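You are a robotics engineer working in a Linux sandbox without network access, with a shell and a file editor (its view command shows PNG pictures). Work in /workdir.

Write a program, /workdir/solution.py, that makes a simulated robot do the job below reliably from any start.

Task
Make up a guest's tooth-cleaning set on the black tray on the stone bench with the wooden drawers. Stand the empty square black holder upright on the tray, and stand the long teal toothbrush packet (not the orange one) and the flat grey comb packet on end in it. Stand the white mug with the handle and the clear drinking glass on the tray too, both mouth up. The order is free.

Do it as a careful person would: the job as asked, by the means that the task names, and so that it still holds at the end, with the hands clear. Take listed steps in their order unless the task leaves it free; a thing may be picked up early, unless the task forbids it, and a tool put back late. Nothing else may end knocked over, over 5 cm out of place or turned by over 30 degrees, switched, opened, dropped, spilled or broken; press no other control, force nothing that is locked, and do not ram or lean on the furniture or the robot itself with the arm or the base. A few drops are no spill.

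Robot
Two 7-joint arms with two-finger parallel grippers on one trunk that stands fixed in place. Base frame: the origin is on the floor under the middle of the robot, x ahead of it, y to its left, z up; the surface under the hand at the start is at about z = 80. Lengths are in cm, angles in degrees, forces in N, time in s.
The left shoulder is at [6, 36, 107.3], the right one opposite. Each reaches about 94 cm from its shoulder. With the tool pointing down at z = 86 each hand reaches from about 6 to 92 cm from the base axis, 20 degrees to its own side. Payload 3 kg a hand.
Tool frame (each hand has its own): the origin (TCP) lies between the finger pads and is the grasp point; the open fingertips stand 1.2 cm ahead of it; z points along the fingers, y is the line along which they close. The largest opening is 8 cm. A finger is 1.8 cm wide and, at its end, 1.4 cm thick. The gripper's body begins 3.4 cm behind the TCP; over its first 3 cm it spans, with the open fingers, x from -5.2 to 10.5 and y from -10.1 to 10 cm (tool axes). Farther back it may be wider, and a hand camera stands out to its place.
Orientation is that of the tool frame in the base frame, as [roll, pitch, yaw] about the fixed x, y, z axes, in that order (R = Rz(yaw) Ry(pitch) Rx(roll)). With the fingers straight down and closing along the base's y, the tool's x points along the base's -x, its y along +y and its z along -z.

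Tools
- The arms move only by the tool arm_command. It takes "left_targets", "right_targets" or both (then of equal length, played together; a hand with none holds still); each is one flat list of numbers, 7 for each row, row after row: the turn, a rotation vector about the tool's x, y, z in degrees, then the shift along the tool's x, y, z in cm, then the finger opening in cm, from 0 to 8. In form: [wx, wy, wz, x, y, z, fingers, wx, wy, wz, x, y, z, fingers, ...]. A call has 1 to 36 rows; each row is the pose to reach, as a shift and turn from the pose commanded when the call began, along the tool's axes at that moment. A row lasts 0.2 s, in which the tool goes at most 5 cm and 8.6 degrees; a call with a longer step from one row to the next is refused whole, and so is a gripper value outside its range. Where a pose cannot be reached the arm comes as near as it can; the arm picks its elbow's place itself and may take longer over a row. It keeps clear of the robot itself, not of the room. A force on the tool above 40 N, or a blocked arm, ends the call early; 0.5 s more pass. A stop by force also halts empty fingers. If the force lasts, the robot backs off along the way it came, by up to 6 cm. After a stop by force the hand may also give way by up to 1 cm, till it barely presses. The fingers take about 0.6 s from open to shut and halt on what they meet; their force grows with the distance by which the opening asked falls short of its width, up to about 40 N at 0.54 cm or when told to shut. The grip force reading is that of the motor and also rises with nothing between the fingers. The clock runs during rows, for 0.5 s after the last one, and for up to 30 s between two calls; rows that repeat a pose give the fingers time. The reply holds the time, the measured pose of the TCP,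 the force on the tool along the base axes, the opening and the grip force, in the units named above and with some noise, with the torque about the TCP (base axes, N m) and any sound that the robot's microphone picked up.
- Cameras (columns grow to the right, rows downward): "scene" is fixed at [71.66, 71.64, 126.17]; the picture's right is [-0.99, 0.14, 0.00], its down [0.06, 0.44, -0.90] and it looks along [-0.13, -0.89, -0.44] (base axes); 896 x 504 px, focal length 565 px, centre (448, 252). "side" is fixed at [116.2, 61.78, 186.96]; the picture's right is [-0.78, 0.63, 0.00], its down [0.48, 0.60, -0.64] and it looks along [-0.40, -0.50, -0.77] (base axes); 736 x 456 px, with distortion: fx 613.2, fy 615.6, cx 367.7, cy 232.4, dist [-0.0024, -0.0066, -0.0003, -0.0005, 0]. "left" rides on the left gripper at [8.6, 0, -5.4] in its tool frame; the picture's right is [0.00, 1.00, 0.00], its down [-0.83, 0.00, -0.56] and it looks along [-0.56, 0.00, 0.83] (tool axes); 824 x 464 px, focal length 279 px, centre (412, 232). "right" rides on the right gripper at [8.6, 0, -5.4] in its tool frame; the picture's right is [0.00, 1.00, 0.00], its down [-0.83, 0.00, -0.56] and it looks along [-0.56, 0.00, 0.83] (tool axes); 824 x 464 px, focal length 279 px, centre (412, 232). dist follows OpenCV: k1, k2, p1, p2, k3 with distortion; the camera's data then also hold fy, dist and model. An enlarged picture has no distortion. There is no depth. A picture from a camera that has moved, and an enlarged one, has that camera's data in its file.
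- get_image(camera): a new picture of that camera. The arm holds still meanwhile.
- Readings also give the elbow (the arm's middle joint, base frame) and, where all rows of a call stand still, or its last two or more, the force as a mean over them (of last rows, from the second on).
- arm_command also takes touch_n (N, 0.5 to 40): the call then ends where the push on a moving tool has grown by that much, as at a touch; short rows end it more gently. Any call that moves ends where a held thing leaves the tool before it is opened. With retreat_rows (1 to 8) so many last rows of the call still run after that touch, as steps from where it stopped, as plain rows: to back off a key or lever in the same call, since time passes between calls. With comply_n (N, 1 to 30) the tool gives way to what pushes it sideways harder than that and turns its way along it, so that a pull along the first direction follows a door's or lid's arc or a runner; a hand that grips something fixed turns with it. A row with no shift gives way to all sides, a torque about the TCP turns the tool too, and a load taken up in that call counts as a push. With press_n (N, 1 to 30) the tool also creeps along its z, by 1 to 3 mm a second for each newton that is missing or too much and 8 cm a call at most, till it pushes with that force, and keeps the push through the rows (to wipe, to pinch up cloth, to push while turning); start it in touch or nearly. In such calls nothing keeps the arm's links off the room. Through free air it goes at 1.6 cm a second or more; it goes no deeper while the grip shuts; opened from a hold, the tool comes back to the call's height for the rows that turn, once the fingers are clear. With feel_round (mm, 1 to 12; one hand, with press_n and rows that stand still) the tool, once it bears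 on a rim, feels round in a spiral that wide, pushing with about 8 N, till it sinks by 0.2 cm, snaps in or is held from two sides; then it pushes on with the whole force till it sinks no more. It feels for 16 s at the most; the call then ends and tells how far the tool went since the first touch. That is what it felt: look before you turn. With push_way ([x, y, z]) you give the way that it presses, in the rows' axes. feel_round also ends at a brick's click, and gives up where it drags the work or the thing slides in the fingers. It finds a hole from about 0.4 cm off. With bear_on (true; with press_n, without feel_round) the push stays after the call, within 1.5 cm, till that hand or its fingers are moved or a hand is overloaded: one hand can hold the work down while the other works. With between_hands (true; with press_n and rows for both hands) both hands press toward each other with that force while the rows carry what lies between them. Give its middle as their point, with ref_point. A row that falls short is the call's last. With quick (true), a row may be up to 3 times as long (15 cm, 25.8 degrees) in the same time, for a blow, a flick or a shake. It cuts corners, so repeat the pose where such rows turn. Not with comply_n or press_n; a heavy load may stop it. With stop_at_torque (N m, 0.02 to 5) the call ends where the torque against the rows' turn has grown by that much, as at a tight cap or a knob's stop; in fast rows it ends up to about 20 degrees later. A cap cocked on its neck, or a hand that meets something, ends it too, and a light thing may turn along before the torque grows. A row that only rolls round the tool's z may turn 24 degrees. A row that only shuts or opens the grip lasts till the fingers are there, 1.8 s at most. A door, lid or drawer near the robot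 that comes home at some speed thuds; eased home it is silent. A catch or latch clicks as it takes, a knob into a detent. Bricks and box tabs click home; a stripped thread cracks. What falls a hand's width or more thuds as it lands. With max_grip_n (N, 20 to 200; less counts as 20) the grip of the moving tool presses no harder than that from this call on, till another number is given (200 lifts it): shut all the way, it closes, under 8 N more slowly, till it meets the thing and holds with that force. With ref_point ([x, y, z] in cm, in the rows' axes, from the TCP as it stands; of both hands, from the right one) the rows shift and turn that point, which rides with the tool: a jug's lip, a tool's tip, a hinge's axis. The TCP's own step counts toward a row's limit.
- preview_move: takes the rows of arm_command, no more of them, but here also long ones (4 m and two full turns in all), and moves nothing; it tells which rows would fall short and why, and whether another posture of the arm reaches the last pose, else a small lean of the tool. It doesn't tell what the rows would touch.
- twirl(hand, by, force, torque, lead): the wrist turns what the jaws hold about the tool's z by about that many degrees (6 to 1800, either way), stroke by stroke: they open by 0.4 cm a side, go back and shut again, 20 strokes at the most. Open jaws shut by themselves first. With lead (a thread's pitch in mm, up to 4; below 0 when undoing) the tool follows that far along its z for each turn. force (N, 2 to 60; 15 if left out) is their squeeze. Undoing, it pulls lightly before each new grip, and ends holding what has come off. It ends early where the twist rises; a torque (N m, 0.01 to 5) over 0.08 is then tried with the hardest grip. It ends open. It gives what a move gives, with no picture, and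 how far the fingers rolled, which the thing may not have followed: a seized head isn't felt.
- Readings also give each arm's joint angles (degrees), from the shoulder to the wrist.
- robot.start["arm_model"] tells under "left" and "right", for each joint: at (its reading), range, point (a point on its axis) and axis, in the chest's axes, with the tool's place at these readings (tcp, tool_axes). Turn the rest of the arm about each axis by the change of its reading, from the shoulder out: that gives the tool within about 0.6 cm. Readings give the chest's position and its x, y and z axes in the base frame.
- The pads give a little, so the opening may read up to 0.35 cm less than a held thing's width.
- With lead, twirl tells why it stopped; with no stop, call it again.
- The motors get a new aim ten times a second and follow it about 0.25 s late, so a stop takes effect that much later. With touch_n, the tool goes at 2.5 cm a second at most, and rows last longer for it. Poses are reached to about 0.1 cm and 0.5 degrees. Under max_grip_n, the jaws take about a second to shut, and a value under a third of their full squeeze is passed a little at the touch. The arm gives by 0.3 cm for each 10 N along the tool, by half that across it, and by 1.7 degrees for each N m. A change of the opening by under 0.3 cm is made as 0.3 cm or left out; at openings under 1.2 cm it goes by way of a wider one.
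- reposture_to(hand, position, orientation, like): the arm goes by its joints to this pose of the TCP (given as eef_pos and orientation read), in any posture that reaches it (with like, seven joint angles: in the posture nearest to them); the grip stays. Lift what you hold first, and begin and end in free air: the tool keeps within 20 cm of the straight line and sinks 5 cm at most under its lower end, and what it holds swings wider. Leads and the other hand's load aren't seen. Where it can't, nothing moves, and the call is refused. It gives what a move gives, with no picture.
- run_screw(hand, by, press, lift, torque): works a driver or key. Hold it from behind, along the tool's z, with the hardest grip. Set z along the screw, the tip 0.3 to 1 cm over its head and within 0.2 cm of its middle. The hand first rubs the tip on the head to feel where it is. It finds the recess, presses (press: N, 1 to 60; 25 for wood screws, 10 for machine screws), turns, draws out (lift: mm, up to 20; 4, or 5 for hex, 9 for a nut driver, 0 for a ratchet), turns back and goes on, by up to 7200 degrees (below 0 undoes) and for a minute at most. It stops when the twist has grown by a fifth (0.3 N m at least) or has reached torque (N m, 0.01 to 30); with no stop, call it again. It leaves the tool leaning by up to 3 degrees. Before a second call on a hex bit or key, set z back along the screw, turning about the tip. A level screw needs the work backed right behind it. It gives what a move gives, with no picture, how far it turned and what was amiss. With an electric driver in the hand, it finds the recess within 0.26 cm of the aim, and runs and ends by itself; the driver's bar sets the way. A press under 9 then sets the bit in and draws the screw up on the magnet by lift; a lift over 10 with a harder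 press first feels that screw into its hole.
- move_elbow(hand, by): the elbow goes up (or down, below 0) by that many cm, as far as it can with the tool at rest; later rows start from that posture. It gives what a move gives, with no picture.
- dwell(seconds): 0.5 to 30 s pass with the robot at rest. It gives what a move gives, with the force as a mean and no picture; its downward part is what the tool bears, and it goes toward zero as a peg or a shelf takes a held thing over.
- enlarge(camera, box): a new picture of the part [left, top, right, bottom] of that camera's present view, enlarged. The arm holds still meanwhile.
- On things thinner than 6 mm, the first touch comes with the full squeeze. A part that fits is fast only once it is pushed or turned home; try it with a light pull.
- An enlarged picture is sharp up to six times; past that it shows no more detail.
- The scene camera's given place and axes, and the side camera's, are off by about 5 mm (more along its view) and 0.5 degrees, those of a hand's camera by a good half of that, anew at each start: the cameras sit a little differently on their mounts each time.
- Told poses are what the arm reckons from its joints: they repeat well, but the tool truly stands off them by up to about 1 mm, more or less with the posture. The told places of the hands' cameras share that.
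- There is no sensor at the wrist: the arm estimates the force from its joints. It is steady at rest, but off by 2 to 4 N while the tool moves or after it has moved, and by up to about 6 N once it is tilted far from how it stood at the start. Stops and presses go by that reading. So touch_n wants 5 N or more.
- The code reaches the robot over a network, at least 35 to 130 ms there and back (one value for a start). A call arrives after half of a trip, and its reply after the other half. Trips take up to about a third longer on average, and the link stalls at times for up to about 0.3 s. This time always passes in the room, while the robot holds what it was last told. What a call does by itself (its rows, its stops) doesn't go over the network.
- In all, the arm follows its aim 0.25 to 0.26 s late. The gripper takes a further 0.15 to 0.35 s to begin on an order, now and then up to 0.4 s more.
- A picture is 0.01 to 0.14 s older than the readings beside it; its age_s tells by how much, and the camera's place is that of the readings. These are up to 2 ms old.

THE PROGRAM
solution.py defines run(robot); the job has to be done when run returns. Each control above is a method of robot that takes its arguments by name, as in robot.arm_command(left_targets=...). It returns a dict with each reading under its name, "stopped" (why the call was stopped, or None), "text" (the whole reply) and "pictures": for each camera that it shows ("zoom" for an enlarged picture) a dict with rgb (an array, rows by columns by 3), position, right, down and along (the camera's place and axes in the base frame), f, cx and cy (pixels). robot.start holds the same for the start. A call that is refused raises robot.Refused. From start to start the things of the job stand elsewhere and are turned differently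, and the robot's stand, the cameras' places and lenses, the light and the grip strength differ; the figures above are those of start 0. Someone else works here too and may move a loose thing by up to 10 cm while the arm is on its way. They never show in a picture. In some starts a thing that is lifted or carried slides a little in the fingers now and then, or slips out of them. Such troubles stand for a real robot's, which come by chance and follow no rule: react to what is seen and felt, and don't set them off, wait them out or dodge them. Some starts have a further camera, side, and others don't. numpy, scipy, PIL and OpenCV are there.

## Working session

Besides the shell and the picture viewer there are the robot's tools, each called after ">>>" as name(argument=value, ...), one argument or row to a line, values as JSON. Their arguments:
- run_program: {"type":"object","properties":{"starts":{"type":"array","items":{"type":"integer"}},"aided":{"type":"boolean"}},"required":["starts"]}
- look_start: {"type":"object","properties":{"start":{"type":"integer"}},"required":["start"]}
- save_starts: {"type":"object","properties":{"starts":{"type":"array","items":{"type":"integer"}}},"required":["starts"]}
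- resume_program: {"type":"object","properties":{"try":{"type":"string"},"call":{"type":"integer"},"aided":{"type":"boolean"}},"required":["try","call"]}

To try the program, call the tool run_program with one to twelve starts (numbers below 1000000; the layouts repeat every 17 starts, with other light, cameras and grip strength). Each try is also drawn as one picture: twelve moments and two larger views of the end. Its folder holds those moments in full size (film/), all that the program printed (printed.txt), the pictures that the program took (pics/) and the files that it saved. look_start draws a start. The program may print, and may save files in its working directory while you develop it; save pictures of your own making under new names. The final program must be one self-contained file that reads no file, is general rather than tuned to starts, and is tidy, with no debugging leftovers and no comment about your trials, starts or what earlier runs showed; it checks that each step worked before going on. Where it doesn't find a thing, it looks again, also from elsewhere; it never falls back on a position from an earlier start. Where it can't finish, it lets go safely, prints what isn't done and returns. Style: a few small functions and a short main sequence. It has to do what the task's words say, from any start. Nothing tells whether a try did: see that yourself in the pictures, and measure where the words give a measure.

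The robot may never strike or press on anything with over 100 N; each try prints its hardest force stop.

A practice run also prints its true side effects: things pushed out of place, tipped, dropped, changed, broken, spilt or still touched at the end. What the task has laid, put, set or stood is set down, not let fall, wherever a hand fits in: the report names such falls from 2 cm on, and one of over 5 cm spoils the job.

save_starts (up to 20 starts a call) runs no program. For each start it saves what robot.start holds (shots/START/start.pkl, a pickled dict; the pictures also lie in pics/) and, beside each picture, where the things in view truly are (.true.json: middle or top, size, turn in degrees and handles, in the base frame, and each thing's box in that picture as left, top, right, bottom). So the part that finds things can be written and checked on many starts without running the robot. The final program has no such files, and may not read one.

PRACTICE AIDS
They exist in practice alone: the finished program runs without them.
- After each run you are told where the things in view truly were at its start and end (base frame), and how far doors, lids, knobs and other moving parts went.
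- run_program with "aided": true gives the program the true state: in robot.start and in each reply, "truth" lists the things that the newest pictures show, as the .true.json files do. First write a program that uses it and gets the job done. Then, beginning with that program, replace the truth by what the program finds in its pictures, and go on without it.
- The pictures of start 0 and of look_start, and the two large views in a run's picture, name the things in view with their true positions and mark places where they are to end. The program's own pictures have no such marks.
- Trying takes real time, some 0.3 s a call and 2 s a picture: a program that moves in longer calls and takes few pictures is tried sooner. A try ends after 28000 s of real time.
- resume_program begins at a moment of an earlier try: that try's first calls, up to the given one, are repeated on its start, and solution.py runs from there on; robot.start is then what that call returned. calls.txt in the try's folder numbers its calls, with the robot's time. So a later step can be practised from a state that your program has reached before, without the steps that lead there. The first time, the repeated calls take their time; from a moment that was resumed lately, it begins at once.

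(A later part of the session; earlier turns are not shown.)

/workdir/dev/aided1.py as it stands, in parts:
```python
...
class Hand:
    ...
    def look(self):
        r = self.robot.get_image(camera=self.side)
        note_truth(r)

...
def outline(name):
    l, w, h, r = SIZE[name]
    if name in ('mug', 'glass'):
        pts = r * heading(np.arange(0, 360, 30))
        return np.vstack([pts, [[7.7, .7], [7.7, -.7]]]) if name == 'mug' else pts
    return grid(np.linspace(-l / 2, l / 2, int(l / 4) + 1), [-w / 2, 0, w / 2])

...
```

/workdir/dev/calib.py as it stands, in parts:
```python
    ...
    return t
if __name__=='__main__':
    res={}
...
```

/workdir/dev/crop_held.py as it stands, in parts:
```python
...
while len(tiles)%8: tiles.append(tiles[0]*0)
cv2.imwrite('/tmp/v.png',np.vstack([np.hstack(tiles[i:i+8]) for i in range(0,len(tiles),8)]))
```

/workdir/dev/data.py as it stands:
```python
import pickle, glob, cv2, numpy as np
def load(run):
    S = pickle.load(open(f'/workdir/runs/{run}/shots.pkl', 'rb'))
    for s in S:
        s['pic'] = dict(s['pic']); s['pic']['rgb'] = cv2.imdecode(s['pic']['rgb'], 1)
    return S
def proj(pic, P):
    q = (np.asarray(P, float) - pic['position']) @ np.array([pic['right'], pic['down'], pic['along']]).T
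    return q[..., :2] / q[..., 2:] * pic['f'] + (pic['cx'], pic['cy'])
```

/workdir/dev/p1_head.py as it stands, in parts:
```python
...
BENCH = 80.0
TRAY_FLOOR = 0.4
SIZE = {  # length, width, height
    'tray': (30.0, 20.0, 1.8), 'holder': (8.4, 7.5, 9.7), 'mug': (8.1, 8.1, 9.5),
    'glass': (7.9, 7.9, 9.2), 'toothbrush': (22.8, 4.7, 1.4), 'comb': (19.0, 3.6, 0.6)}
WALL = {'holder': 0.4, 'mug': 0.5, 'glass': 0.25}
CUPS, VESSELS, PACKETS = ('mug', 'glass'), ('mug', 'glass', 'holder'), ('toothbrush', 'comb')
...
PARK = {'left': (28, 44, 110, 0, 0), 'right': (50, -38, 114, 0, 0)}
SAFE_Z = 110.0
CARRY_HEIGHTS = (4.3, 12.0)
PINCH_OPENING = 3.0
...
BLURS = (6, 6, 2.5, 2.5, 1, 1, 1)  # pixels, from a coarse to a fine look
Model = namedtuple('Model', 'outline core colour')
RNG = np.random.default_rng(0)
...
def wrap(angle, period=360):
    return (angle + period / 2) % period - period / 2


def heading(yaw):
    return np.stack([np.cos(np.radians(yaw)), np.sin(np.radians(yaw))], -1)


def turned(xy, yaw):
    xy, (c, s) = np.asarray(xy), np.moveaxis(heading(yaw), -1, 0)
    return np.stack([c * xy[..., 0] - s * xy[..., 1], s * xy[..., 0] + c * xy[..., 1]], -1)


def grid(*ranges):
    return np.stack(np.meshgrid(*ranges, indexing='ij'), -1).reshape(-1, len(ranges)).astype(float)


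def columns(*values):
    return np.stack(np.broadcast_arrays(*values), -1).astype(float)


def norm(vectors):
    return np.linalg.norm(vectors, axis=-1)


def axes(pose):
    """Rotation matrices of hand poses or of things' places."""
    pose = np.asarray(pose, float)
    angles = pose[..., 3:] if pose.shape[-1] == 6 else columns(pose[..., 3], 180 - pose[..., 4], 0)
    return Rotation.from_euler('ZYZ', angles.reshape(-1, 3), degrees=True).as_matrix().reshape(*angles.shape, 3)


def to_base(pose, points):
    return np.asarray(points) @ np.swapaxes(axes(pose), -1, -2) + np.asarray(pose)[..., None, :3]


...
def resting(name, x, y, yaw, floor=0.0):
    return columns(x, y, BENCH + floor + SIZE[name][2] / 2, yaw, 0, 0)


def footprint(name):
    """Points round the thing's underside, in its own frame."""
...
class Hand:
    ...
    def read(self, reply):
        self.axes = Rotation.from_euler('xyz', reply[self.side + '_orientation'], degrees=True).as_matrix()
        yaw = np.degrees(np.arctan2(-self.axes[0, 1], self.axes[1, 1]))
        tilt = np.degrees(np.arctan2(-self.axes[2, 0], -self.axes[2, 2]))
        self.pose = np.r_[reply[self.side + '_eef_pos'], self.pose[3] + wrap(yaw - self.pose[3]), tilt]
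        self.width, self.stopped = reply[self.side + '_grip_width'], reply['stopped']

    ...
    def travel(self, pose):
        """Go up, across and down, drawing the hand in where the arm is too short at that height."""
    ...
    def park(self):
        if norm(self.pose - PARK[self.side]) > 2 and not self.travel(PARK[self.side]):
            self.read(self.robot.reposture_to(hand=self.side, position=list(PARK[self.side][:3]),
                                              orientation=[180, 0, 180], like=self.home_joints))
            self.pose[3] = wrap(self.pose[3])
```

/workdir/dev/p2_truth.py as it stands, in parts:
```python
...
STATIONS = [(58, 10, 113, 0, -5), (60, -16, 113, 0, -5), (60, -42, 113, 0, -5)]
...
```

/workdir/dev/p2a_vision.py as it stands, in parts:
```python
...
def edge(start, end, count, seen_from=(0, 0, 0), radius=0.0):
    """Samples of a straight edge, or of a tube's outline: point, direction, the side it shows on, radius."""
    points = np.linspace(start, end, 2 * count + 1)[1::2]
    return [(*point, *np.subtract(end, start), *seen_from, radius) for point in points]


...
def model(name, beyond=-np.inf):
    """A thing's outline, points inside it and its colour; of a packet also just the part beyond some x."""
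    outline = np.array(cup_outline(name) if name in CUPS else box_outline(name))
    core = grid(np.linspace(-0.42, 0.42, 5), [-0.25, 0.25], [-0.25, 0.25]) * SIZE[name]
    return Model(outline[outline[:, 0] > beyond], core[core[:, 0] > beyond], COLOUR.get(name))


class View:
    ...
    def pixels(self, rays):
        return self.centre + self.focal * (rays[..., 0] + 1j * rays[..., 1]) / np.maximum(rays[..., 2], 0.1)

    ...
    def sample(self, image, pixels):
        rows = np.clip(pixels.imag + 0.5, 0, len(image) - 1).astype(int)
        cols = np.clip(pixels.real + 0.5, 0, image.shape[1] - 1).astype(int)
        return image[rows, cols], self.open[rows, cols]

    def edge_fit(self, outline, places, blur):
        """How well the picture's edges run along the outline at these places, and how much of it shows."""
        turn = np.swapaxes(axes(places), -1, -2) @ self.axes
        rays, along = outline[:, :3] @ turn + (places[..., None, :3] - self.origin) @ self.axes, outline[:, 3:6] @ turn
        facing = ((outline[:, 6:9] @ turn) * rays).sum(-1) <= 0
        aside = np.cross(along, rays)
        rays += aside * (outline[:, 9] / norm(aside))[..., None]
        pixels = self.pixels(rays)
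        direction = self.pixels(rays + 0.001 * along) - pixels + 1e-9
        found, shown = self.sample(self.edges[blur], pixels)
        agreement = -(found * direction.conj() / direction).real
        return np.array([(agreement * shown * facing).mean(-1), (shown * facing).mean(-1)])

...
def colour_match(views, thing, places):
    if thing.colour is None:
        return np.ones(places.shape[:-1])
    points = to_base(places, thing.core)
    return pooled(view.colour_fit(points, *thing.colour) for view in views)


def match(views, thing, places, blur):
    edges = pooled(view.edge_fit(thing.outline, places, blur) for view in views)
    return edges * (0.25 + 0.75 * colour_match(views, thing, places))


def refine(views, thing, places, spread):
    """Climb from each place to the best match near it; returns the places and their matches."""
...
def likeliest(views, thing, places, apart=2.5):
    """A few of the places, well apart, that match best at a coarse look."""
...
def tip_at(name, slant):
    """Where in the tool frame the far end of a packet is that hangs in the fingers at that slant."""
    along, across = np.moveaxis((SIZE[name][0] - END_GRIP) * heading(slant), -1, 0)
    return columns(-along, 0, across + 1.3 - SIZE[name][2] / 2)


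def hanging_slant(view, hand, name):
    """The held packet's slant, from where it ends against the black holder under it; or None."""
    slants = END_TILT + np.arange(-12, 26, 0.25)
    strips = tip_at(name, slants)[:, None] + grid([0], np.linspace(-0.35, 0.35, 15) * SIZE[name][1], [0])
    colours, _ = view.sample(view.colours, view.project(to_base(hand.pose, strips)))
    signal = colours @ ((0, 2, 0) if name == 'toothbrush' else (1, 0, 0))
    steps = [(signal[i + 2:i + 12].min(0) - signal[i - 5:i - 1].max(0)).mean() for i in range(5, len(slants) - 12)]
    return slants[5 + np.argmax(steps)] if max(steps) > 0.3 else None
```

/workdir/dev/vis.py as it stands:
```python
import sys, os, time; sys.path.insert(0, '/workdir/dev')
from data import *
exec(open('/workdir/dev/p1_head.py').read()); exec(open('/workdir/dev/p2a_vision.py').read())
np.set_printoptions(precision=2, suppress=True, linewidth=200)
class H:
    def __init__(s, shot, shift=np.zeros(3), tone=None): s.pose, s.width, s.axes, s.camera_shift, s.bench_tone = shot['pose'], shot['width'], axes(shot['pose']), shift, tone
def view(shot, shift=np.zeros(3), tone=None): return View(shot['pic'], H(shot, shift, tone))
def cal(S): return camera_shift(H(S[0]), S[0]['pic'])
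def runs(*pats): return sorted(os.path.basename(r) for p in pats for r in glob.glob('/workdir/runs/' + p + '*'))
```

```bash
cd /workdir/dev
python3 - <<'E'
s=open('/workdir/dev/p2a_vision.py').read()
s=s.replace("""    strips = tip_at(name, slants)[:, None] + grid([0], np.linspace(-0.35, 0.35, 15) * SIZE[name][1], [0])
""","""    strips = tip_at(name, slants)[:, None] + grid([0], np.linspace(-0.35, 0.35, 15), [-0.35]) * SIZE[name]
""")
open('/workdir/dev/p2a_vision.py','w').write(s)
s=open('/workdir/dev/p1_head.py').read()
s=s.replace("SAFE_Z = 110.0\n","""STATIONS = [[(58, 10, 113, 0, -5), (70, -4, 112, 0, -3), (60, -16, 113, 0, -5), (70, -32, 112, 0, -3), (60, -42, 113, 0, -5)],
            [(58, -46, 114, -30, 0), (72, -20, 112, -40, 0), (66, -8, 112, 45, 0), (52, 14, 114, 30, 0)]]
SAFE_Z = 110.0
""")
s=s.replace("Model = namedtuple","FOUND = 0.2  # the least match at which a thing counts as seen\nModel = namedtuple")
open('/workdir/dev/p1_head.py','w').write(s)
E
cat > p2b_scene.py <<'E'
# ---------------------------------------------------------------- what stands where

def spread(name):
    """How far a thing's place is varied when it is fitted to the pictures."""
    return np.array([0.8, 0.8, 0, {'glass': 0, 'holder': 10}.get(name, 4), 0, 0])


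def outside(name, place, points):
    """How far the points are from the thing, seen from above; negative inside it."""
    local = turned(points[..., :2] - place[:2], -place[3])
    if name in CUPS:
        handle = norm(np.maximum(abs(local - (5.6, 0)) - (1.4, 0), 0)) - 0.7
        return np.minimum(norm(local) - SIZE[name][0] / 2, handle if name == 'mug' else np.inf)
    beyond = abs(local) - np.array(SIZE[name][:2]) / 2
    return norm(np.maximum(beyond, 0)) + np.minimum(beyond.max(-1), 0)


class Scene:
    """The things' places and the free parts of the bench, as the hands' cameras have shown them."""

    cells = grid(np.arange(40, 112), np.arange(-80, 60), [BENCH]).reshape(72, 140, 3)

    def __init__(self, hands):
        self.hands, self.places, self.standing, self.slots = hands, {}, set(), {}

    def survey(self, views=()):
        """Look over the bench, from further stations too if something is missing."""
        hand, known, views = self.hands['right'], self.places, list(views)
        self.hands['left'].park()
        hand.opening = 8.0
        for stations in STATIONS:
            for station in stations:
                hand.travel(station)
                views.append(hand.look())
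            self.find_all(views, known)
            if len(self.places) == len(SIZE):
                break

    def find_all(self, views, known):
        bare = ndimage.binary_opening(np.any([view.bare(self.cells) for view in views], 0), np.ones((3, 3)))
        self.front = self.cells[np.argmax(bare.sum(1) > 25), 0, 0] - 1
        self.end = self.cells[0, np.argmax(bare.sum(0) > 8), 1] - 1
        self.places, self.standing = {}, set()
        for names in ('tray',), VESSELS, ('toothbrush',), ('comb',):
            options = [self.candidates(views, name, known.get(name)) + [(None, FOUND)] for name in names]
            chosen = max((choice for choice in product(*options)
                          if all(a is None or b is None or norm(a[:2] - b[:2]) > 6 for (a, _), (b, _) in combinations(choice, 2))),
                         key=lambda choice: sum(score for _, score in choice))
            self.places.update((name, place) for name, (place, _) in zip(names, chosen) if place is not None)
        self.standing = {name for name in PACKETS if name in self.places and self.places[name][4]}
        other = ~bare & np.all([outside(name, place, self.cells) > 2.5 for name, place in self.places.items()], 0)
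        self.to_other = ndimage.distance_transform_edt(~other) - 0.5
        self.to_back_row = ndimage.distance_transform_edt(~(other & (self.cells[..., 0] > self.front + 27))) - 0.5

    def settled(self, name, x, y, yaw):
        """Places of a thing that rests on the bench or, where the tray is, on that."""
        over_tray = name != 'tray' and 'tray' in self.places and outside('tray', self.places['tray'], columns(x, y)) < 0
        return resting(name, x, y, yaw, TRAY_FLOOR * over_tray)

    def candidates(self, views, name, before):
        """Where the thing may be, each place with its match; the place where it was has a head start."""
        thing, step = model(name), 1 if name in CUPS else 1.5
        yaws = np.arange(0, 180, {'mug': 180, 'glass': 180, 'holder': 15}.get(name, 6))
        area = grid(np.arange(self.front + 1, self.front + 34, step), np.arange(self.end + 1, 45, step), yaws)
        places = likeliest(views, thing, self.settled(name, *area.T))
        if before is not None:
            places = np.vstack([places, self.settled(name, *before[[0, 1, 3]])])
        places, scores = refine(views, thing, places, spread(name))
        if name in ('mug', 'holder'):
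            turns = places[:, None] + grid([0], [0], [0], np.arange(0, 360, 10 if name == 'mug' else 90), [0], [0])
            places = turns[range(len(places)), match(views, thing, turns, 2.5).argmax(1)]
            places, scores = refine(views, thing, places, spread(name) / 3)
        if before is not None:
            places[:, 3] = before[3] + wrap(places[:, 3] - before[3], 360 if name == 'mug' else 180)
            scores += 0.04 * (norm(places[:, :2] - before[:2]) < 2)
        return list(zip(places, scores)) + (self.in_holder(views, name) if name in PACKETS and 'holder' in self.places else [])

    def in_holder(self, views, name):
        """The places, with their matches, at which the packet may be standing in the holder."""
        holder, length = self.places['holder'], SIZE[name][0]
        thing = model(name, beyond=SIZE['holder'][2] - length / 2)
        foot, aside, yaw, pitch, spin = grid(np.arange(-3, 4, 1.5), [-1.5, 0, 1.5], [0, 90], np.arange(-35, 36, 5), [-12, -6, 0, 6, 12]).T
        places = columns(*(holder[:2] + turned(columns(foot, aside), holder[3] + yaw)).T,
                         holder[2] - SIZE['holder'][2] / 2 + WALL['holder'], holder[3] + yaw, pitch - 90, spin)
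        places[:, :3] += length / 2 * axes(places)[..., 0]
        places, scores = refine(views, thing, likeliest(views, thing, places, apart=1.5), np.array([0.6, 0.6, 0.2, 8, 3, 3]))
        at_rim = to_base(places, [[SIZE['holder'][2] - length / 2, 0, 0]])[:, 0]
        return [(place, score) for place, score, out in zip(places, scores, outside('holder', holder, at_rim)) if out < 0.3]

    def confirm(self, view, name):
        """Whether the thing still is where it was; if so its place is brought up to date."""
        thing, before = model(name), self.places[name]
        shifts = np.arange(-12, 12.1, 1.5)
        around = before + grid(shifts, shifts, [0], np.arange(-3, 4) * 2 * spread(name)[3], [0], [0])
        places, scores = refine([view], thing, np.vstack([before, likeliest([view], thing, around)]), spread(name) * 0.7)
        stays = norm(places[:, :2] - before[:2]) < 1.2
        best = np.argmax(scores + 0.1 * stays)
        self.dbg = (scores[stays].max(initial=0), scores[~stays].max(initial=0))
        if stays[best] and scores[best] > 0.7 * FOUND:
            self.places[name] = places[best]
        return self.places[name] is not before

    def on_tray(self, name):
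        return name in self.places and outside('tray', self.places['tray'], to_base(self.places[name], footprint(name)[:12 if name in CUPS else None])).max() < -0.4

    def left_to_do(self):
        """Until all three vessels are on the tray each has to be in its slot, to leave room for the others."""
        tray = self.places['tray']
        astray = [name for name, slot in self.slots.items()
                  if not self.on_tray(name) or norm(tray[:2] + turned(slot, tray[3]) - self.places[name][:2]) > 1.5]
        return astray * (not all(map(self.on_tray, VESSELS))) + [name for name in PACKETS if name not in self.standing]

    def distances(self, points, skip):
        """For each thing, how far the points are from it and how high it reaches."""
        for name, place in self.places.items():
            if name in self.standing:
                yield norm(points[..., :2] - place[:2]) - 4, BENCH + SIZE[name][0] + 1
            elif name != skip:
                yield outside(name, place, points), place[2] + SIZE[name][2] / 2

    def look_up(self, table, points):
        return ndimage.map_coordinates(table, np.moveaxis(points[..., :2] - self.cells[0, 0, :2], -1, 0), order=1, mode='nearest')

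    def gap(self, points, skip):
        """The least room between each set of points and the things, the back row and the walls."""
        obstacles = [*self.distances(points, skip), (self.look_up(self.to_back_row, points), BENCH + 9)]
        gaps = [np.maximum(distance, 2 * (points[..., 2] - top)) for distance, top in obstacles]
        return np.min(gaps + [self.front + 45 - points[..., 0], points[..., 1] - self.end + 11], 0).min(-1)

    def bare_room(self, points, skip):
        """How much bare bench lies round each set of points."""
        return np.min([distance for distance, _ in self.distances(points, skip)] + [self.look_up(self.to_other, points)], 0).min(-1)

E
cat >> vis.py <<'E'
exec(open('/workdir/dev/p2b_scene.py').read())
E
cat > ev_survey.py <<'E'
exec(open('/workdir/dev/vis.py').read())
acc={}
for run in runs(*sys.argv[1:]):
    S=load(run); sh=cal(S); tone=view(S[0],sh).bench_tone
    groups=[]; 
    for i,s in enumerate(S):
        if s['tag']=='survey':
            if i and S[i-1]['tag']=='survey' and len(groups[-1])<3: groups[-1].append(i)
            else: groups.append([i])
    sc=Scene({})
    for k,g in enumerate(groups):
        extra=[g[0]-1] if g[0] and S[g[0]-1]['pose'][4]<-50 else []
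        V=[view(S[i],sh,tone) for i in extra+g]; last=S[g[-1]]; t=time.time()
        sc.find_all(V,sc.places); acc.setdefault('t',[]).append(time.time()-t)
        for name in SIZE:
            tr=last['places'][name]; standing=name in PACKETS and 30<last['raw'][name]['tilt']<150
            if name not in sc.places: print(run,k,name,'MISSING',tr[:4],standing); continue
            p=sc.places[name]; d=norm(p[:2]-tr[:2]); e=abs(wrap(p[3]-tr[3],360 if name=='mug' else 180))*(name!='glass' and not standing)
            th=model(name,SIZE['holder'][2]-SIZE[name][0]/2) if name in sc.standing else model(name)
            score=match(V,th,p[None],1)[0]
            acc.setdefault(name+'*'*standing,[]).append((score,d,e))
            if d>.8 or e>15 or standing!=(name in sc.standing): print(run,k,name,round(score,2),p,tr[:4],standing)
    print(run,'front',sc.front,'end',sc.end,flush=True)
print('t',np.mean(acc.pop('t')))
for key,v in acc.items():
    v=np.array(v); print(key,len(v),'score',np.percentile(v[:,0],[0,10,50]),'err',np.percentile(v[:,1],[50,90,100]),'yaw',np.percentile(v[:,2],[50,90,100]))
E
(python3 ev_survey.py 012_start3[4-7] > /tmp/a.txt 2>&1 &) ; OMP_NUM_THREADS=1 python3 ev_survey.py 012_start3[89] 012_start40 006_start29 > /tmp/b.txt 2>&1; sleep 10; cat /tmp/a.txt /tmp/b.txt
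```

```text
012_start34 0 mug 0.26 [ 78.52 -12.86  84.75 339.05   0.     0.  ] [ 78.56 -12.89  84.7   15.  ] False
012_start34 5 toothbrush 0.31 [ 80.51 -40.03  91.84 128.41 -94.04  -2.16] [ 81.3 -40.5  92.2 -40. ] True
012_start34 6 toothbrush 0.26 [  80.33  -39.63   92.18  132.   -102.12   -0.71] [ 81.3 -40.5  92.2 -40. ] True
012_start34 front 58.0 end -61.0
012_start35 4 mug 0.34 [ 79.86 -32.39  85.15 -22.5    0.     0.  ] [ 79.94 -32.38  85.1  -40.  ] False
012_start35 5 mug 0.33 [ 79.93 -32.49  85.15  97.27   0.     0.  ] [ 79.94 -32.38  85.1  -40.  ] False
012_start35 6 mug 0.34 [ 79.96 -32.51  85.15 -66.66   0.     0.  ] [ 79.94 -32.38  85.1  -40.  ] False
012_start35 front 53.0 end -56.0
012_start36 3 toothbrush 0.28 [68.91 19.   80.7  -0.24  0.    0.  ] [68.  19.  80.7  0. ] False
012_start36 front 53.0 end -66.0
012_start37 1 mug 0.27 [ 79.19 -27.79  85.15 385.41   0.     0.  ] [ 79.03 -27.49  85.1  -48.  ] False
012_start37 2 mug 0.28 [ 79.1  -27.74  85.15 225.66   0.     0.  ] [ 79.03 -27.49  85.1  -48.  ] False
012_start37 3 mug 0.28 [ 79.05 -27.7   85.15 226.76   0.     0.  ] [ 79.03 -27.49  85.1  -48.  ] False
012_start37 4 mug 0.27 [ 79.17 -27.77  85.15 225.57   0.     0.  ] [ 79.03 -27.49  85.1  -48.  ] False
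012_start37 5 mug 0.28 [ 79.03 -27.62  85.15 223.02   0.     0.  ] [ 79.03 -27.49  85.1  -48.  ] False
012_start37 front 53.0 end -57.0
t 3.0558982142086686
tray 29 score [0.24 0.26 0.3 ] err [0.25 0.32 0.77] yaw [0.2  0.74 1.09]
holder 29 score [0.16 0.17 0.27] err [0.2  0.4  0.48] yaw [0.39 1.45 2.19]
mug 29 score [0.25 0.26 0.29] err [0.11 0.25 0.34] yaw [  1.69  86.36 137.27]
glass 29 score [0.26 0.29 0.33] err [0.18 0.32 0.37] yaw [0. 0. 0.]
toothbrush 20 score [0.28 0.28 0.36] err [0.23 0.45 0.91] yaw [0.28 0.6  0.82]
comb 25 score [0.35 0.35 0.38] err [0.3  0.4  0.47] yaw [0.24 0.61 1.32]
toothbrush* 9 score [0.2  0.21 0.26] err [0.47 1.   1.3 ] yaw [0. 0. 0.]
comb* 4 score [0.24 0.26 0.31] err [0.37 0.41 0.42] yaw [0. 0. 0.]
006_start29 4 toothbrush MISSING [ 59.1 -31.9  91.  -90. ] True
006_start29 5 toothbrush MISSING [ 59.1 -31.9  91.  -90. ] True
006_start29 6 toothbrush MISSING [ 59.1 -31.9  91.  -90. ] True
006_start29 7 holder MISSING [ 59.1 -27.8  85.2 180. ] False
006_start29 7 mug 0.2 [ 65.33 -37.25  85.15 255.08   0.     0.  ] [ 65.5  -37.07  85.1  178.  ] False
006_start29 7 toothbrush MISSING [ 59.1 -31.9  91.  -90. ] True
006_start29 7 comb MISSING [ 59.2 -25.7  88.6  90. ] True
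006_start29 front 53.0 end -56.0
012_start38 7 holder MISSING [ 59.3 -30.   85.2 200. ] False
012_start38 7 toothbrush MISSING [ 60.3 -32.8  92.2 110. ] True
012_start38 7 comb MISSING [ 58.3 -27.   90.3 -70. ] True
012_start38 front 53.0 end -56.0
012_start39 4 toothbrush 0.41 [ 61.83 -56.78  92.09 298.62 -81.42   0.08] [ 62.2 -57.5  92.2 -60. ] True
012_start39 5 comb 0.3 [  59.55  -53.37   90.07  299.48 -100.29    1.14] [ 59.2 -52.3  90.3 -60. ] True
012_start39 front 53.0 end -66.0
012_start40 4 toothbrush 0.34 [ 75.51 -42.84  92.38 470.09 -88.66  -4.08] [ 75.5 -42.   92.2 -60. ] True
012_start40 front 53.0 end -60.0
t 2.9392778192247664
tray 28 score [0.23 0.25 0.28] err [0.38 0.46 0.63] yaw [0.59 0.9  1.36]
holder 26 score [0.18 0.19 0.28] err [0.19 0.3  0.43] yaw [0.56 1.75 2.56]
mug 28 score [0.18 0.2  0.29] err [0.28 0.56 0.59] yaw [ 0.77  2.58 77.08]
glass 28 score [0.24 0.26 0.34] err [0.31 0.43 0.62] yaw [0. 0. 0.]
toothbrush 18 score [0.26 0.28 0.3 ] err [0.2  0.31 0.51] yaw [0.31 0.88 0.97]
comb 24 score [0.23 0.31 0.38] err [0.23 0.31 0.4 ] yaw [0.4  0.84 1.22]
toothbrush* 5 score [0.28 0.3  0.34] err [0.8  0.83 0.84] yaw [0. 0. 0.]
comb* 2 score [0.3  0.31 0.32] err [0.62 1.02 1.13] yaw [0. 0. 0.]
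```

```bash
cd /workdir/dev
cat > ev_confirm.py <<'E'
exec(open('/workdir/dev/vis.py').read())
acc={}; rng=np.random.default_rng(1); own=sys.argv[1]=='own'
for run in runs(*sys.argv[2:]):
    S=load(run); sh=cal(S); tone=None if own else view(S[0],sh).bench_tone
    for i,s in enumerate(S):
        tag,name=(s['tag'].split()+[''])[:2]; second=S[i-1]['tag']==s['tag']
        if s['side']!='right': continue
        if tag=='confirm': key=name+'12'[second]
        elif tag=='glance' and name in VESSELS and outside('tray',s['places']['tray'],s['places'][name])<0: key,name='tray','tray'
        elif tag=='held': key,name='holder held'+'12'[second],'holder'
        else: continue
        v=view(s,sh,tone); tr=s['places'][name]; sc=Scene({})
        sc.places={name:tr+np.r_[rng.normal(size=2)*.3,0,rng.normal()*1,0,0]}
        ok=sc.confirm(v,name); a=sc.dbg; p=sc.places[name]; err=p[:2]-tr[:2]
        loc=turned(err,-s['pose'][3])
        sc.places={name:tr+np.r_[rng.uniform(2.5,10)*heading(rng.uniform(0,360)),0,rng.normal()*5,0,0]}
        bad=sc.confirm(v,name); b=sc.dbg
        acc.setdefault(key,[]).append((ok,bad,a[0],a[1],b[0],b[1]-b[0],abs(loc[0]),abs(loc[1]),abs(p[3]-tr[3])))
        if not ok or bad: print(run,i,key,ok,np.array(a),bad,np.array(b))
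for key,v in sorted(acc.items()):
    v=np.array(v,float); print(key,len(v),'true',np.percentile(v[:,2],[0,50]),'else max',v[:,3].max().round(2),'| moved: local',np.percentile(v[:,4],[50,100]),'lead min',v[:,5].min().round(2),'| err x',np.percentile(v[:,6],[50,100]),'y',np.percentile(v[:,7],[50,100]),'yaw',np.percentile(v[:,8],[50,100]))
E
export OMP_NUM_THREADS=1; (python3 ev_confirm.py own 012 > /tmp/a.txt 2>&1 &) ; python3 ev_confirm.py fixed 012 > /tmp/b.txt 2>&1; sleep 5; cat /tmp/a.txt; echo; cat /tmp/b.txt
```

```text
012_start34 17 tray False [0.06 0.08] False [0.   0.09]
012_start34 30 holder held2 False [0.06 0.11] False [0.04 0.1 ]
012_start34 40 holder held2 False [0.   0.17] False [0.09 0.15]
012_start35 11 tray False [0.13 0.16] False [0.  0.2]
012_start35 17 tray False [0.09 0.1 ] False [0.   0.08]
012_start35 30 holder held2 False [0.   0.12] False [0.   0.11]
012_start36 4 mug2 False [0.12 0.09] False [0.   0.12]
012_start36 30 holder held2 False [0.   0.19] False [0.13 0.18]
012_start37 5 tray False [0.   0.27] True [0.25 0.27]
012_start37 17 tray False [0.11 0.15] False [0.   0.15]
012_start37 30 holder held2 False [0.   0.12] False [0.04 0.14]
012_start38 4 mug2 False [0.12 0.18] False [0.   0.18]
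012_start38 35 holder held2 False [0.  0.1] False [0.   0.11]
012_start39 3 mug1 False [0.13 0.16] False [0.09 0.15]
012_start39 4 mug2 False [0.11 0.17] False [0.08 0.15]
012_start39 5 tray False [0.12 0.11] False [0.   0.13]
012_start39 24 holder held2 False [0.   0.08] False [0.   0.07]
012_start40 5 tray False [0.1  0.09] False [0.   0.09]
012_start40 24 holder held2 False [0.09 0.13] False [0.07 0.16]
012_start41 4 mug2 False [0.06 0.19] False [0.   0.19]
012_start42 5 tray False [0.13 0.1 ] False [0.02 0.1 ]
comb1 7 true [0.32 0.35] else max 0.25 | moved: local [0.05 0.19] lead min 0.14 | err x [0.17 0.36] y [0.03 0.22] yaw [0.25 0.62]
comb2 7 true [0.24 0.28] else max 0.16 | moved: local [0.   0.13] lead min 0.12 | err x [0.07 0.3 ] y [0.1  0.14] yaw [0.29 1.17]
glass1 10 true [0.31 0.33] else max 0.28 | moved: local [0.  0.1] lead min 0.22 | err x [0.11 0.19] y [0.01 0.17] yaw [0.48 2.47]
glass2 10 true [0.26 0.29] else max 0.29 | moved: local [0.  0.1] lead min 0.2 | err x [0.1  0.28] y [0.08 0.38] yaw [0.56 1.3 ]
holder held1 14 true [0.17 0.22] else max 0.17 | moved: local [0.   0.07] lead min 0.14 | err x [0.18 0.72] y [0.15 0.28] yaw [0.49 2.99]
holder held2 14 true [0.   0.07] else max 0.27 | moved: local [0.02 0.13] lead min 0.04 | err x [0.23 0.82] y [0.17 0.51] yaw [1.26 6.18]
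holder1 9 true [0.27 0.37] else max 0.24 | moved: local [0.   0.09] lead min 0.23 | err x [0.07 0.26] y [0.03 0.08] yaw [0.16 1.04]
holder2 9 true [0.19 0.29] else max 0.25 | moved: local [0.   0.08] lead min 0.19 | err x [0.22 0.65] y [0.1  0.39] yaw [0.51 1.21]
mug1 10 true [0.13 0.19] else max 0.16 | moved: local [0.   0.09] lead min 0.06 | err x [0.14 0.26] y [0.06 0.16] yaw [ 0.36 29.14]
mug2 10 true [0.06 0.15] else max 0.19 | moved: local [0.   0.08] lead min 0.07 | err x [0.1 0.4] y [0.12 0.37] yaw [ 0.44 17.13]
toothbrush1 7 true [0.25 0.31] else max 0.3 | moved: local [0.  0.1] lead min 0.21 | err x [0.07 0.24] y [0.11 0.23] yaw [0.37 0.76]
toothbrush2 7 true [0.23 0.31] else max 0.29 | moved: local [0.03 0.11] lead min 0.13 | err x [0.09 0.61] y [0.18 0.19] yaw [0.26 0.44]
tray 23 true [0.  0.2] else max 0.28 | moved: local [0.   0.25] lead min 0.02 | err x [0.13 1.23] y [0.08 0.47] yaw [0.56 1.44]

012_start34 4 mug2 False [0.13 0.11] False [0.   0.13]
012_start34 17 tray False [0.11 0.14] False [0.04 0.13]
012_start34 30 holder held2 False [0.   0.13] False [0.04 0.15]
012_start35 30 holder held2 False [0.   0.15] False [0.   0.13]
012_start36 4 mug2 False [0.1  0.09] False [0.   0.11]
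012_start36 30 holder held2 False [0.   0.19] False [0.14 0.18]
012_start37 5 tray False [0.   0.29] True [0.26 0.29]
012_start37 11 tray False [0.  0.3] False [0.07 0.24]
012_start37 30 holder held2 False [0.   0.16] False [0.04 0.17]
012_start38 3 mug1 False [0.14 0.16] False [0.06 0.15]
012_start38 4 mug2 False [0.12 0.18] False [0.   0.19]
012_start38 35 holder held2 False [0.   0.13] False [0.   0.13]
012_start39 3 mug1 False [0.12 0.15] False [0.09 0.16]
012_start39 4 mug2 False [0.11 0.15] False [0.06 0.15]
012_start39 24 holder held2 False [0.11 0.15] False [0.   0.16]
012_start40 5 tray True [0.23 0.18] True [0.15 0.21]
012_start40 24 holder held2 False [0.09 0.12] False [0.09 0.16]
012_start41 4 mug2 False [0.05 0.16] False [0.   0.17]
comb1 7 true [0.23 0.3 ] else max 0.21 | moved: local [0.04 0.17] lead min 0.12 | err x [0.17 0.36] y [0.03 0.22] yaw [0.25 0.62]
comb2 7 true [0.18 0.25] else max 0.14 | moved: local [0.   0.09] lead min 0.09 | err x [0.07 0.3 ] y [0.1  0.14] yaw [0.29 1.17]
glass1 10 true [0.31 0.33] else max 0.28 | moved: local [0.  0.1] lead min 0.22 | err x [0.11 0.19] y [0.01 0.17] yaw [0.48 2.47]
glass2 10 true [0.26 0.29] else max 0.29 | moved: local [0.  0.1] lead min 0.2 | err x [0.1  0.28] y [0.08 0.38] yaw [0.56 1.3 ]
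holder held1 14 true [0.2  0.26] else max 0.18 | moved: local [0.   0.08] lead min 0.15 | err x [0.2  0.62] y [0.16 0.37] yaw [0.62 2.97]
holder held2 14 true [0.   0.15] else max 0.29 | moved: local [0.02 0.14] lead min 0.04 | err x [0.3  1.23] y [0.17 0.51] yaw [1.39 5.95]
holder1 9 true [0.28 0.38] else max 0.24 | moved: local [0.   0.09] lead min 0.23 | err x [0.07 0.26] y [0.03 0.08] yaw [0.16 1.04]
holder2 9 true [0.22 0.3 ] else max 0.26 | moved: local [0.   0.09] lead min 0.21 | err x [0.22 0.69] y [0.05 0.39] yaw [0.63 1.21]
mug1 10 true [0.12 0.19] else max 0.16 | moved: local [0.   0.09] lead min 0.07 | err x [0.14 0.39] y [0.06 0.26] yaw [ 0.36 29.14]
mug2 10 true [0.05 0.14] else max 0.18 | moved: local [0.   0.06] lead min 0.09 | err x [0.14 0.4 ] y [0.12 0.33] yaw [0.37 3.44]
toothbrush1 7 true [0.25 0.3 ] else max 0.3 | moved: local [0.   0.09] lead min 0.23 | err x [0.07 0.24] y [0.11 0.23] yaw [0.37 0.76]
toothbrush2 7 true [0.23 0.3 ] else max 0.29 | moved: local [0.03 0.11] lead min 0.13 | err x [0.1  0.61] y [0.18 0.28] yaw [0.28 0.51]
tray 23 true [0.   0.22] else max 0.32 | moved: local [0.   0.26] lead min 0.03 | err x [0.16 1.27] y [0.12 0.37] yaw [0.51 3.38]
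```

```bash
cd /workdir/dev
cat > overlay.py <<'E'
exec(open('/workdir/dev/vis.py').read())
def draw(im,v,thing,place):
    o=thing.outline; turn=axes(place).T@v.axes
    rays,along=o[:,:3]@turn+(place[:3]-v.origin)@v.axes,o[:,3:6]@turn
    facing=((o[:,6:9]@turn)*rays).sum(-1)<=0; aside=np.cross(along,rays); rays+=aside*(o[:,9]/norm(aside))[:,None]
    px=v.pixels(rays); d=v.pixels(rays+.001*along)-px+1e-9; f,sh=v.sample(v.edges[1],px); ag=-(f*d.conj()/d).real
    for p,a,ok in zip(px,ag,facing&(sh>0)):
        if ok: cv2.circle(im,(int(p.real+.5),int(p.imag+.5)),2,(0,255,0) if a>.2 else (0,0,255),-1)
if __name__=='__main__':
    ims=[]
    for a in sys.argv[1:]:
        run,i,name=a.split(':'); S=load(runs(run)[0]); s=S[int(i)]; v=view(s,cal(S)); im=s['pic']['rgb'][...,::-1].copy()
        im=(255*(im/np.percentile(im,99)).clip(0,1)**.7).astype(np.uint8)
        for n in name.split(','):
            P,sc=refine([v],model(n),s['places'][n][None],np.array([.3,.3,0,1,0,0])); draw(im,v,model(n),P[0])
        cv2.putText(im,f'{a} {sc[0]:.2f} col {colour_match([v],model(n),P)[0]:.2f}',(5,20),0,.6,(0,255,255),1); ims.append(cv2.resize(im,(780,440),interpolation=cv2.INTER_AREA))
    while len(ims)%2: ims.append(ims[0]*0)
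    cv2.imwrite('/tmp/v.png',np.vstack([np.hstack(ims[i:i+2]) for i in range(0,len(ims),2)]))
E
python3 overlay.py 012_start41:4:mug 012_start39:3:mug 012_start38:4:mug 012_start37:5:tray 012_start34:17:tray 012_start40:5:tray
```

```text
(no output)
```

View /tmp/v.png

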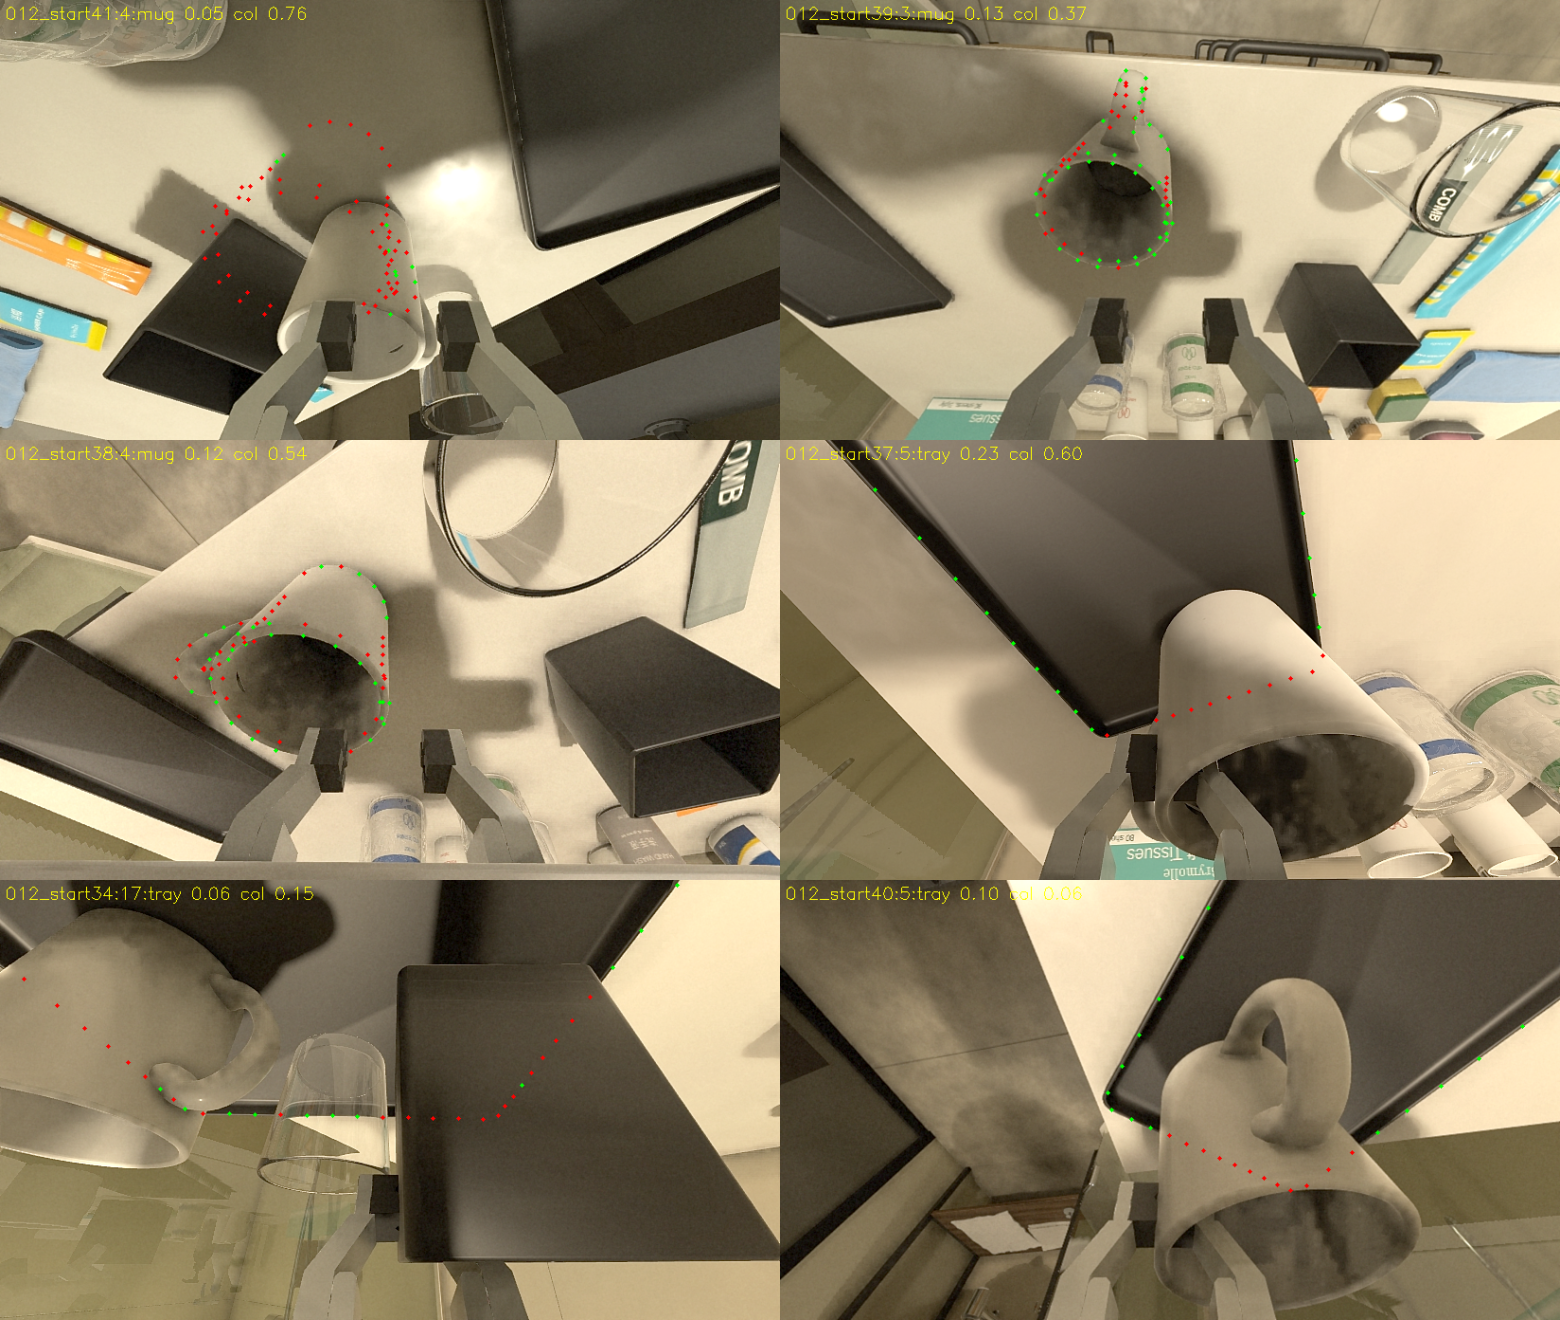

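```bash
cd /workdir/dev
python3 - <<'E'
s=open('/workdir/dev/p2a_vision.py').read()
s=s.replace("""        aside = np.cross(along, rays)
        rays += aside * (outline[:, 9] / norm(aside))[..., None]
""","""        aside, radius = np.cross(along, rays), outline[:, 9]
        rays += aside * (radius / np.sqrt(np.maximum(norm(aside) ** 2 - radius ** 2, 1)))[..., None]
""")
s=s.replace("""    return [(*point, *np.subtract(end, start), *seen_from, radius) for point in points]""","""    return [(*point, *np.subtract(end, start), *seen_from, radius) for point in points]""")
s=s.replace("""    return Model(outline[outline[:, 0] > beyond]""","""    outline[:, 3:6] /= norm(outline[:, 3:6])[:, None]
    return Model(outline[outline[:, 0] > beyond]""")
open('/workdir/dev/p2a_vision.py','w').write(s)
s=open('/workdir/dev/p2b_scene.py').read()
a=s.index("    def confirm("); b=s.index("    def on_tray(")
s=s[:a]+'''    def confirm(self, view, name):
        """Whether the thing still is where it was; if so its place is brought up to date."""
        thing, before = model(name), self.places[name]
        shifts = np.arange(-12, 12.1, 1.5)
        around = before + grid(shifts, shifts, [0], np.arange(-3, 4) * 2 * spread(name)[3], [0], [0])
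        around = around[norm(around[:, :2] - before[:2]) > 2]
        for other in set(self.places) - {name, 'tray'} if name != 'tray' else ():
            around = around[outside(other, self.places[other], around) > 0]
        _, elsewhere = refine([view], thing, likeliest([view], thing, around), spread(name) * 0.6)
        places, scores = refine([view], thing, np.array([before] * 4), spread(name) * 0.4)
        self.dbg = (scores.max(), elsewhere.max())
        if scores.max() > max(elsewhere.max() - 0.06, 0.1):
            self.places[name] = places[scores.argmax()]
        return self.places[name] is not before

'''+s[b:]
open('/workdir/dev/p2b_scene.py','w').write(s)
s=open('/workdir/dev/ev_confirm.py').read()
s=s.replace("sc.places={name:tr+","sc.places={**s['places'],name:tr+").replace("elif tag=='held': key,name='holder held'+'12'[second],'holder'","elif tag=='held' and not second: key,name='holder held','holder'")
s=s.replace("'else max',v[:,3].max().round(2)","'else lead',(v[:,3]-v[:,2]).max().round(2)").replace("'lead min',v[:,5].min().round(2)","'lead',np.percentile(v[:,5],[0,50])")
open('/workdir/dev/ev_confirm.py','w').write(s)
E
export OMP_NUM_THREADS=1; (python3 ev_confirm.py own 012 > /tmp/a.txt 2>&1 &) ; python3 ev_confirm.py fixed 012 > /tmp/b.txt 2>&1; sleep 5; cat /tmp/a.txt; echo; cat /tmp/b.txt
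```

```text
012_start34 17 tray False [0.06 0.08] False [0.02 0.09]
012_start34 39 holder held True [0.21 0.15] True [0.12 0.14]
012_start35 17 tray False [0.09 0.1 ] False [0.06 0.12]
012_start35 39 holder held True [0.18 0.1 ] True [0.1  0.11]
012_start36 28 toothbrush2 True [0.24 0.2 ] True [0.18 0.23]
012_start37 11 tray True [0.23 0.28] True [0.29 0.28]
012_start38 22 tray True [0.2  0.16] True [0.11 0.14]
012_start41 4 mug2 False [0.08 0.2 ] False [0.05 0.2 ]
comb1 7 true [0.31 0.35] else lead -0.1 | moved: local [0.05 0.14] lead [0.19 0.29] | err x [0.16 0.39] y [0.09 0.21] yaw [0.39 0.65]
comb2 7 true [0.24 0.29] else lead -0.08 | moved: local [0.07 0.1 ] lead [0.18 0.21] | err x [0.09 0.33] y [0.11 0.14] yaw [0.48 1.35]
glass1 10 true [0.33 0.36] else lead 0.0 | moved: local [0.08 0.12] lead [0.16 0.27] | err x [0.11 0.22] y [0.1  0.13] yaw [0.63 1.19]
glass2 10 true [0.28 0.33] else lead -0.07 | moved: local [0.08 0.12] lead [0.21 0.24] | err x [0.11 0.32] y [0.06 0.47] yaw [1.19 2.09]
holder held 14 true [0.18 0.22] else lead -0.0 | moved: local [0.07 0.12] lead [0.01 0.12] | err x [0.2  0.63] y [0.14 0.34] yaw [0.65 2.94]
holder1 9 true [0.28 0.37] else lead -0.01 | moved: local [0.05 0.15] lead [0.18 0.32] | err x [0.09 0.23] y [0.05 0.06] yaw [0.27 0.87]
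holder2 9 true [0.2  0.29] else lead -0.01 | moved: local [0.1  0.12] lead [0.1  0.18] | err x [0.2  0.65] y [0.04 0.38] yaw [0.5 0.9]
mug1 10 true [0.16 0.22] else lead -0.0 | moved: local [0.04 0.1 ] lead [0.11 0.16] | err x [0.14 0.28] y [0.03 0.13] yaw [0.71 2.73]
mug2 10 true [0.08 0.17] else lead 0.12 | moved: local [0.06 0.09] lead [0.07 0.11] | err x [0.17 0.3 ] y [0.05 0.5 ] yaw [0.85 3.47]
toothbrush1 7 true [0.25 0.31] else lead 0.02 | moved: local [0.03 0.05] lead [0.22 0.26] | err x [0.08 0.25] y [0.11 0.23] yaw [0.19 0.8 ]
toothbrush2 7 true [0.24 0.31] else lead -0.0 | moved: local [0.06 0.18] lead [0.05 0.22] | err x [0.1  0.69] y [0.16 0.22] yaw [0.41 1.38]
tray 23 true [0.06 0.21] else lead 0.06 | moved: local [0.08 0.29] lead [-0.    0.12] | err x [0.14 1.27] y [0.12 0.56] yaw [0.5  1.09]

012_start34 39 holder held True [0.24 0.17] True [0.13 0.17]
012_start35 39 holder held True [0.21 0.12] True [0.11 0.13]
012_start36 28 toothbrush2 True [0.23 0.2 ] True [0.18 0.23]
012_start36 45 holder held True [0.22 0.14] True [0.1  0.14]
012_start37 11 tray False [0.22 0.3 ] True [0.3  0.22]
012_start37 17 tray True [0.16 0.16] True [0.1  0.16]
012_start38 22 tray True [0.21 0.15] True [0.11 0.15]
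012_start40 5 tray True [0.23 0.17] True [0.17 0.21]
012_start41 4 mug2 False [0.06 0.18] False [0.05 0.17]
comb1 7 true [0.22 0.3 ] else lead -0.05 | moved: local [0.04 0.13] lead [0.14 0.24] | err x [0.16 0.4 ] y [0.05 0.22] yaw [0.39 0.72]
comb2 7 true [0.18 0.25] else lead -0.0 | moved: local [0.07 0.1 ] lead [0.12 0.16] | err x [0.08 0.33] y [0.11 0.22] yaw [0.44 1.35]
glass1 10 true [0.33 0.36] else lead 0.0 | moved: local [0.08 0.12] lead [0.16 0.27] | err x [0.11 0.22] y [0.1  0.13] yaw [0.63 1.19]
glass2 10 true [0.28 0.33] else lead -0.07 | moved: local [0.08 0.12] lead [0.21 0.24] | err x [0.11 0.32] y [0.06 0.47] yaw [1.19 2.09]
holder held 14 true [0.2  0.26] else lead 0.0 | moved: local [0.08 0.14] lead [0.01 0.14] | err x [0.18 0.63] y [0.14 0.29] yaw [0.66 3.22]
holder1 9 true [0.28 0.39] else lead -0.01 | moved: local [0.05 0.15] lead [0.18 0.33] | err x [0.08 0.23] y [0.05 0.07] yaw [0.27 0.76]
holder2 9 true [0.23 0.31] else lead -0.01 | moved: local [0.1  0.12] lead [0.12 0.19] | err x [0.2  0.65] y [0.04 0.38] yaw [0.5 0.9]
mug1 10 true [0.14 0.21] else lead 0.01 | moved: local [0.04 0.1 ] lead [0.11 0.16] | err x [0.15 0.28] y [0.03 0.13] yaw [0.26 1.28]
mug2 10 true [0.06 0.17] else lead 0.12 | moved: local [0.06 0.09] lead [0.05 0.1 ] | err x [0.17 0.31] y [0.04 0.5 ] yaw [0.79 3.47]
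toothbrush1 7 true [0.25 0.31] else lead 0.02 | moved: local [0.03 0.05] lead [0.22 0.27] | err x [0.06 0.24] y [0.1  0.24] yaw [0.16 0.8 ]
toothbrush2 7 true [0.23 0.31] else lead -0.0 | moved: local [0.06 0.18] lead [0.05 0.22] | err x [0.1  0.69] y [0.17 0.22] yaw [0.41 1.38]
tray 23 true [0.12 0.22] else lead 0.08 | moved: local [0.09 0.3 ] lead [-0.09  0.13] | err x [0.12 1.27] y [0.12 0.56] yaw [0.5  3.46]
```

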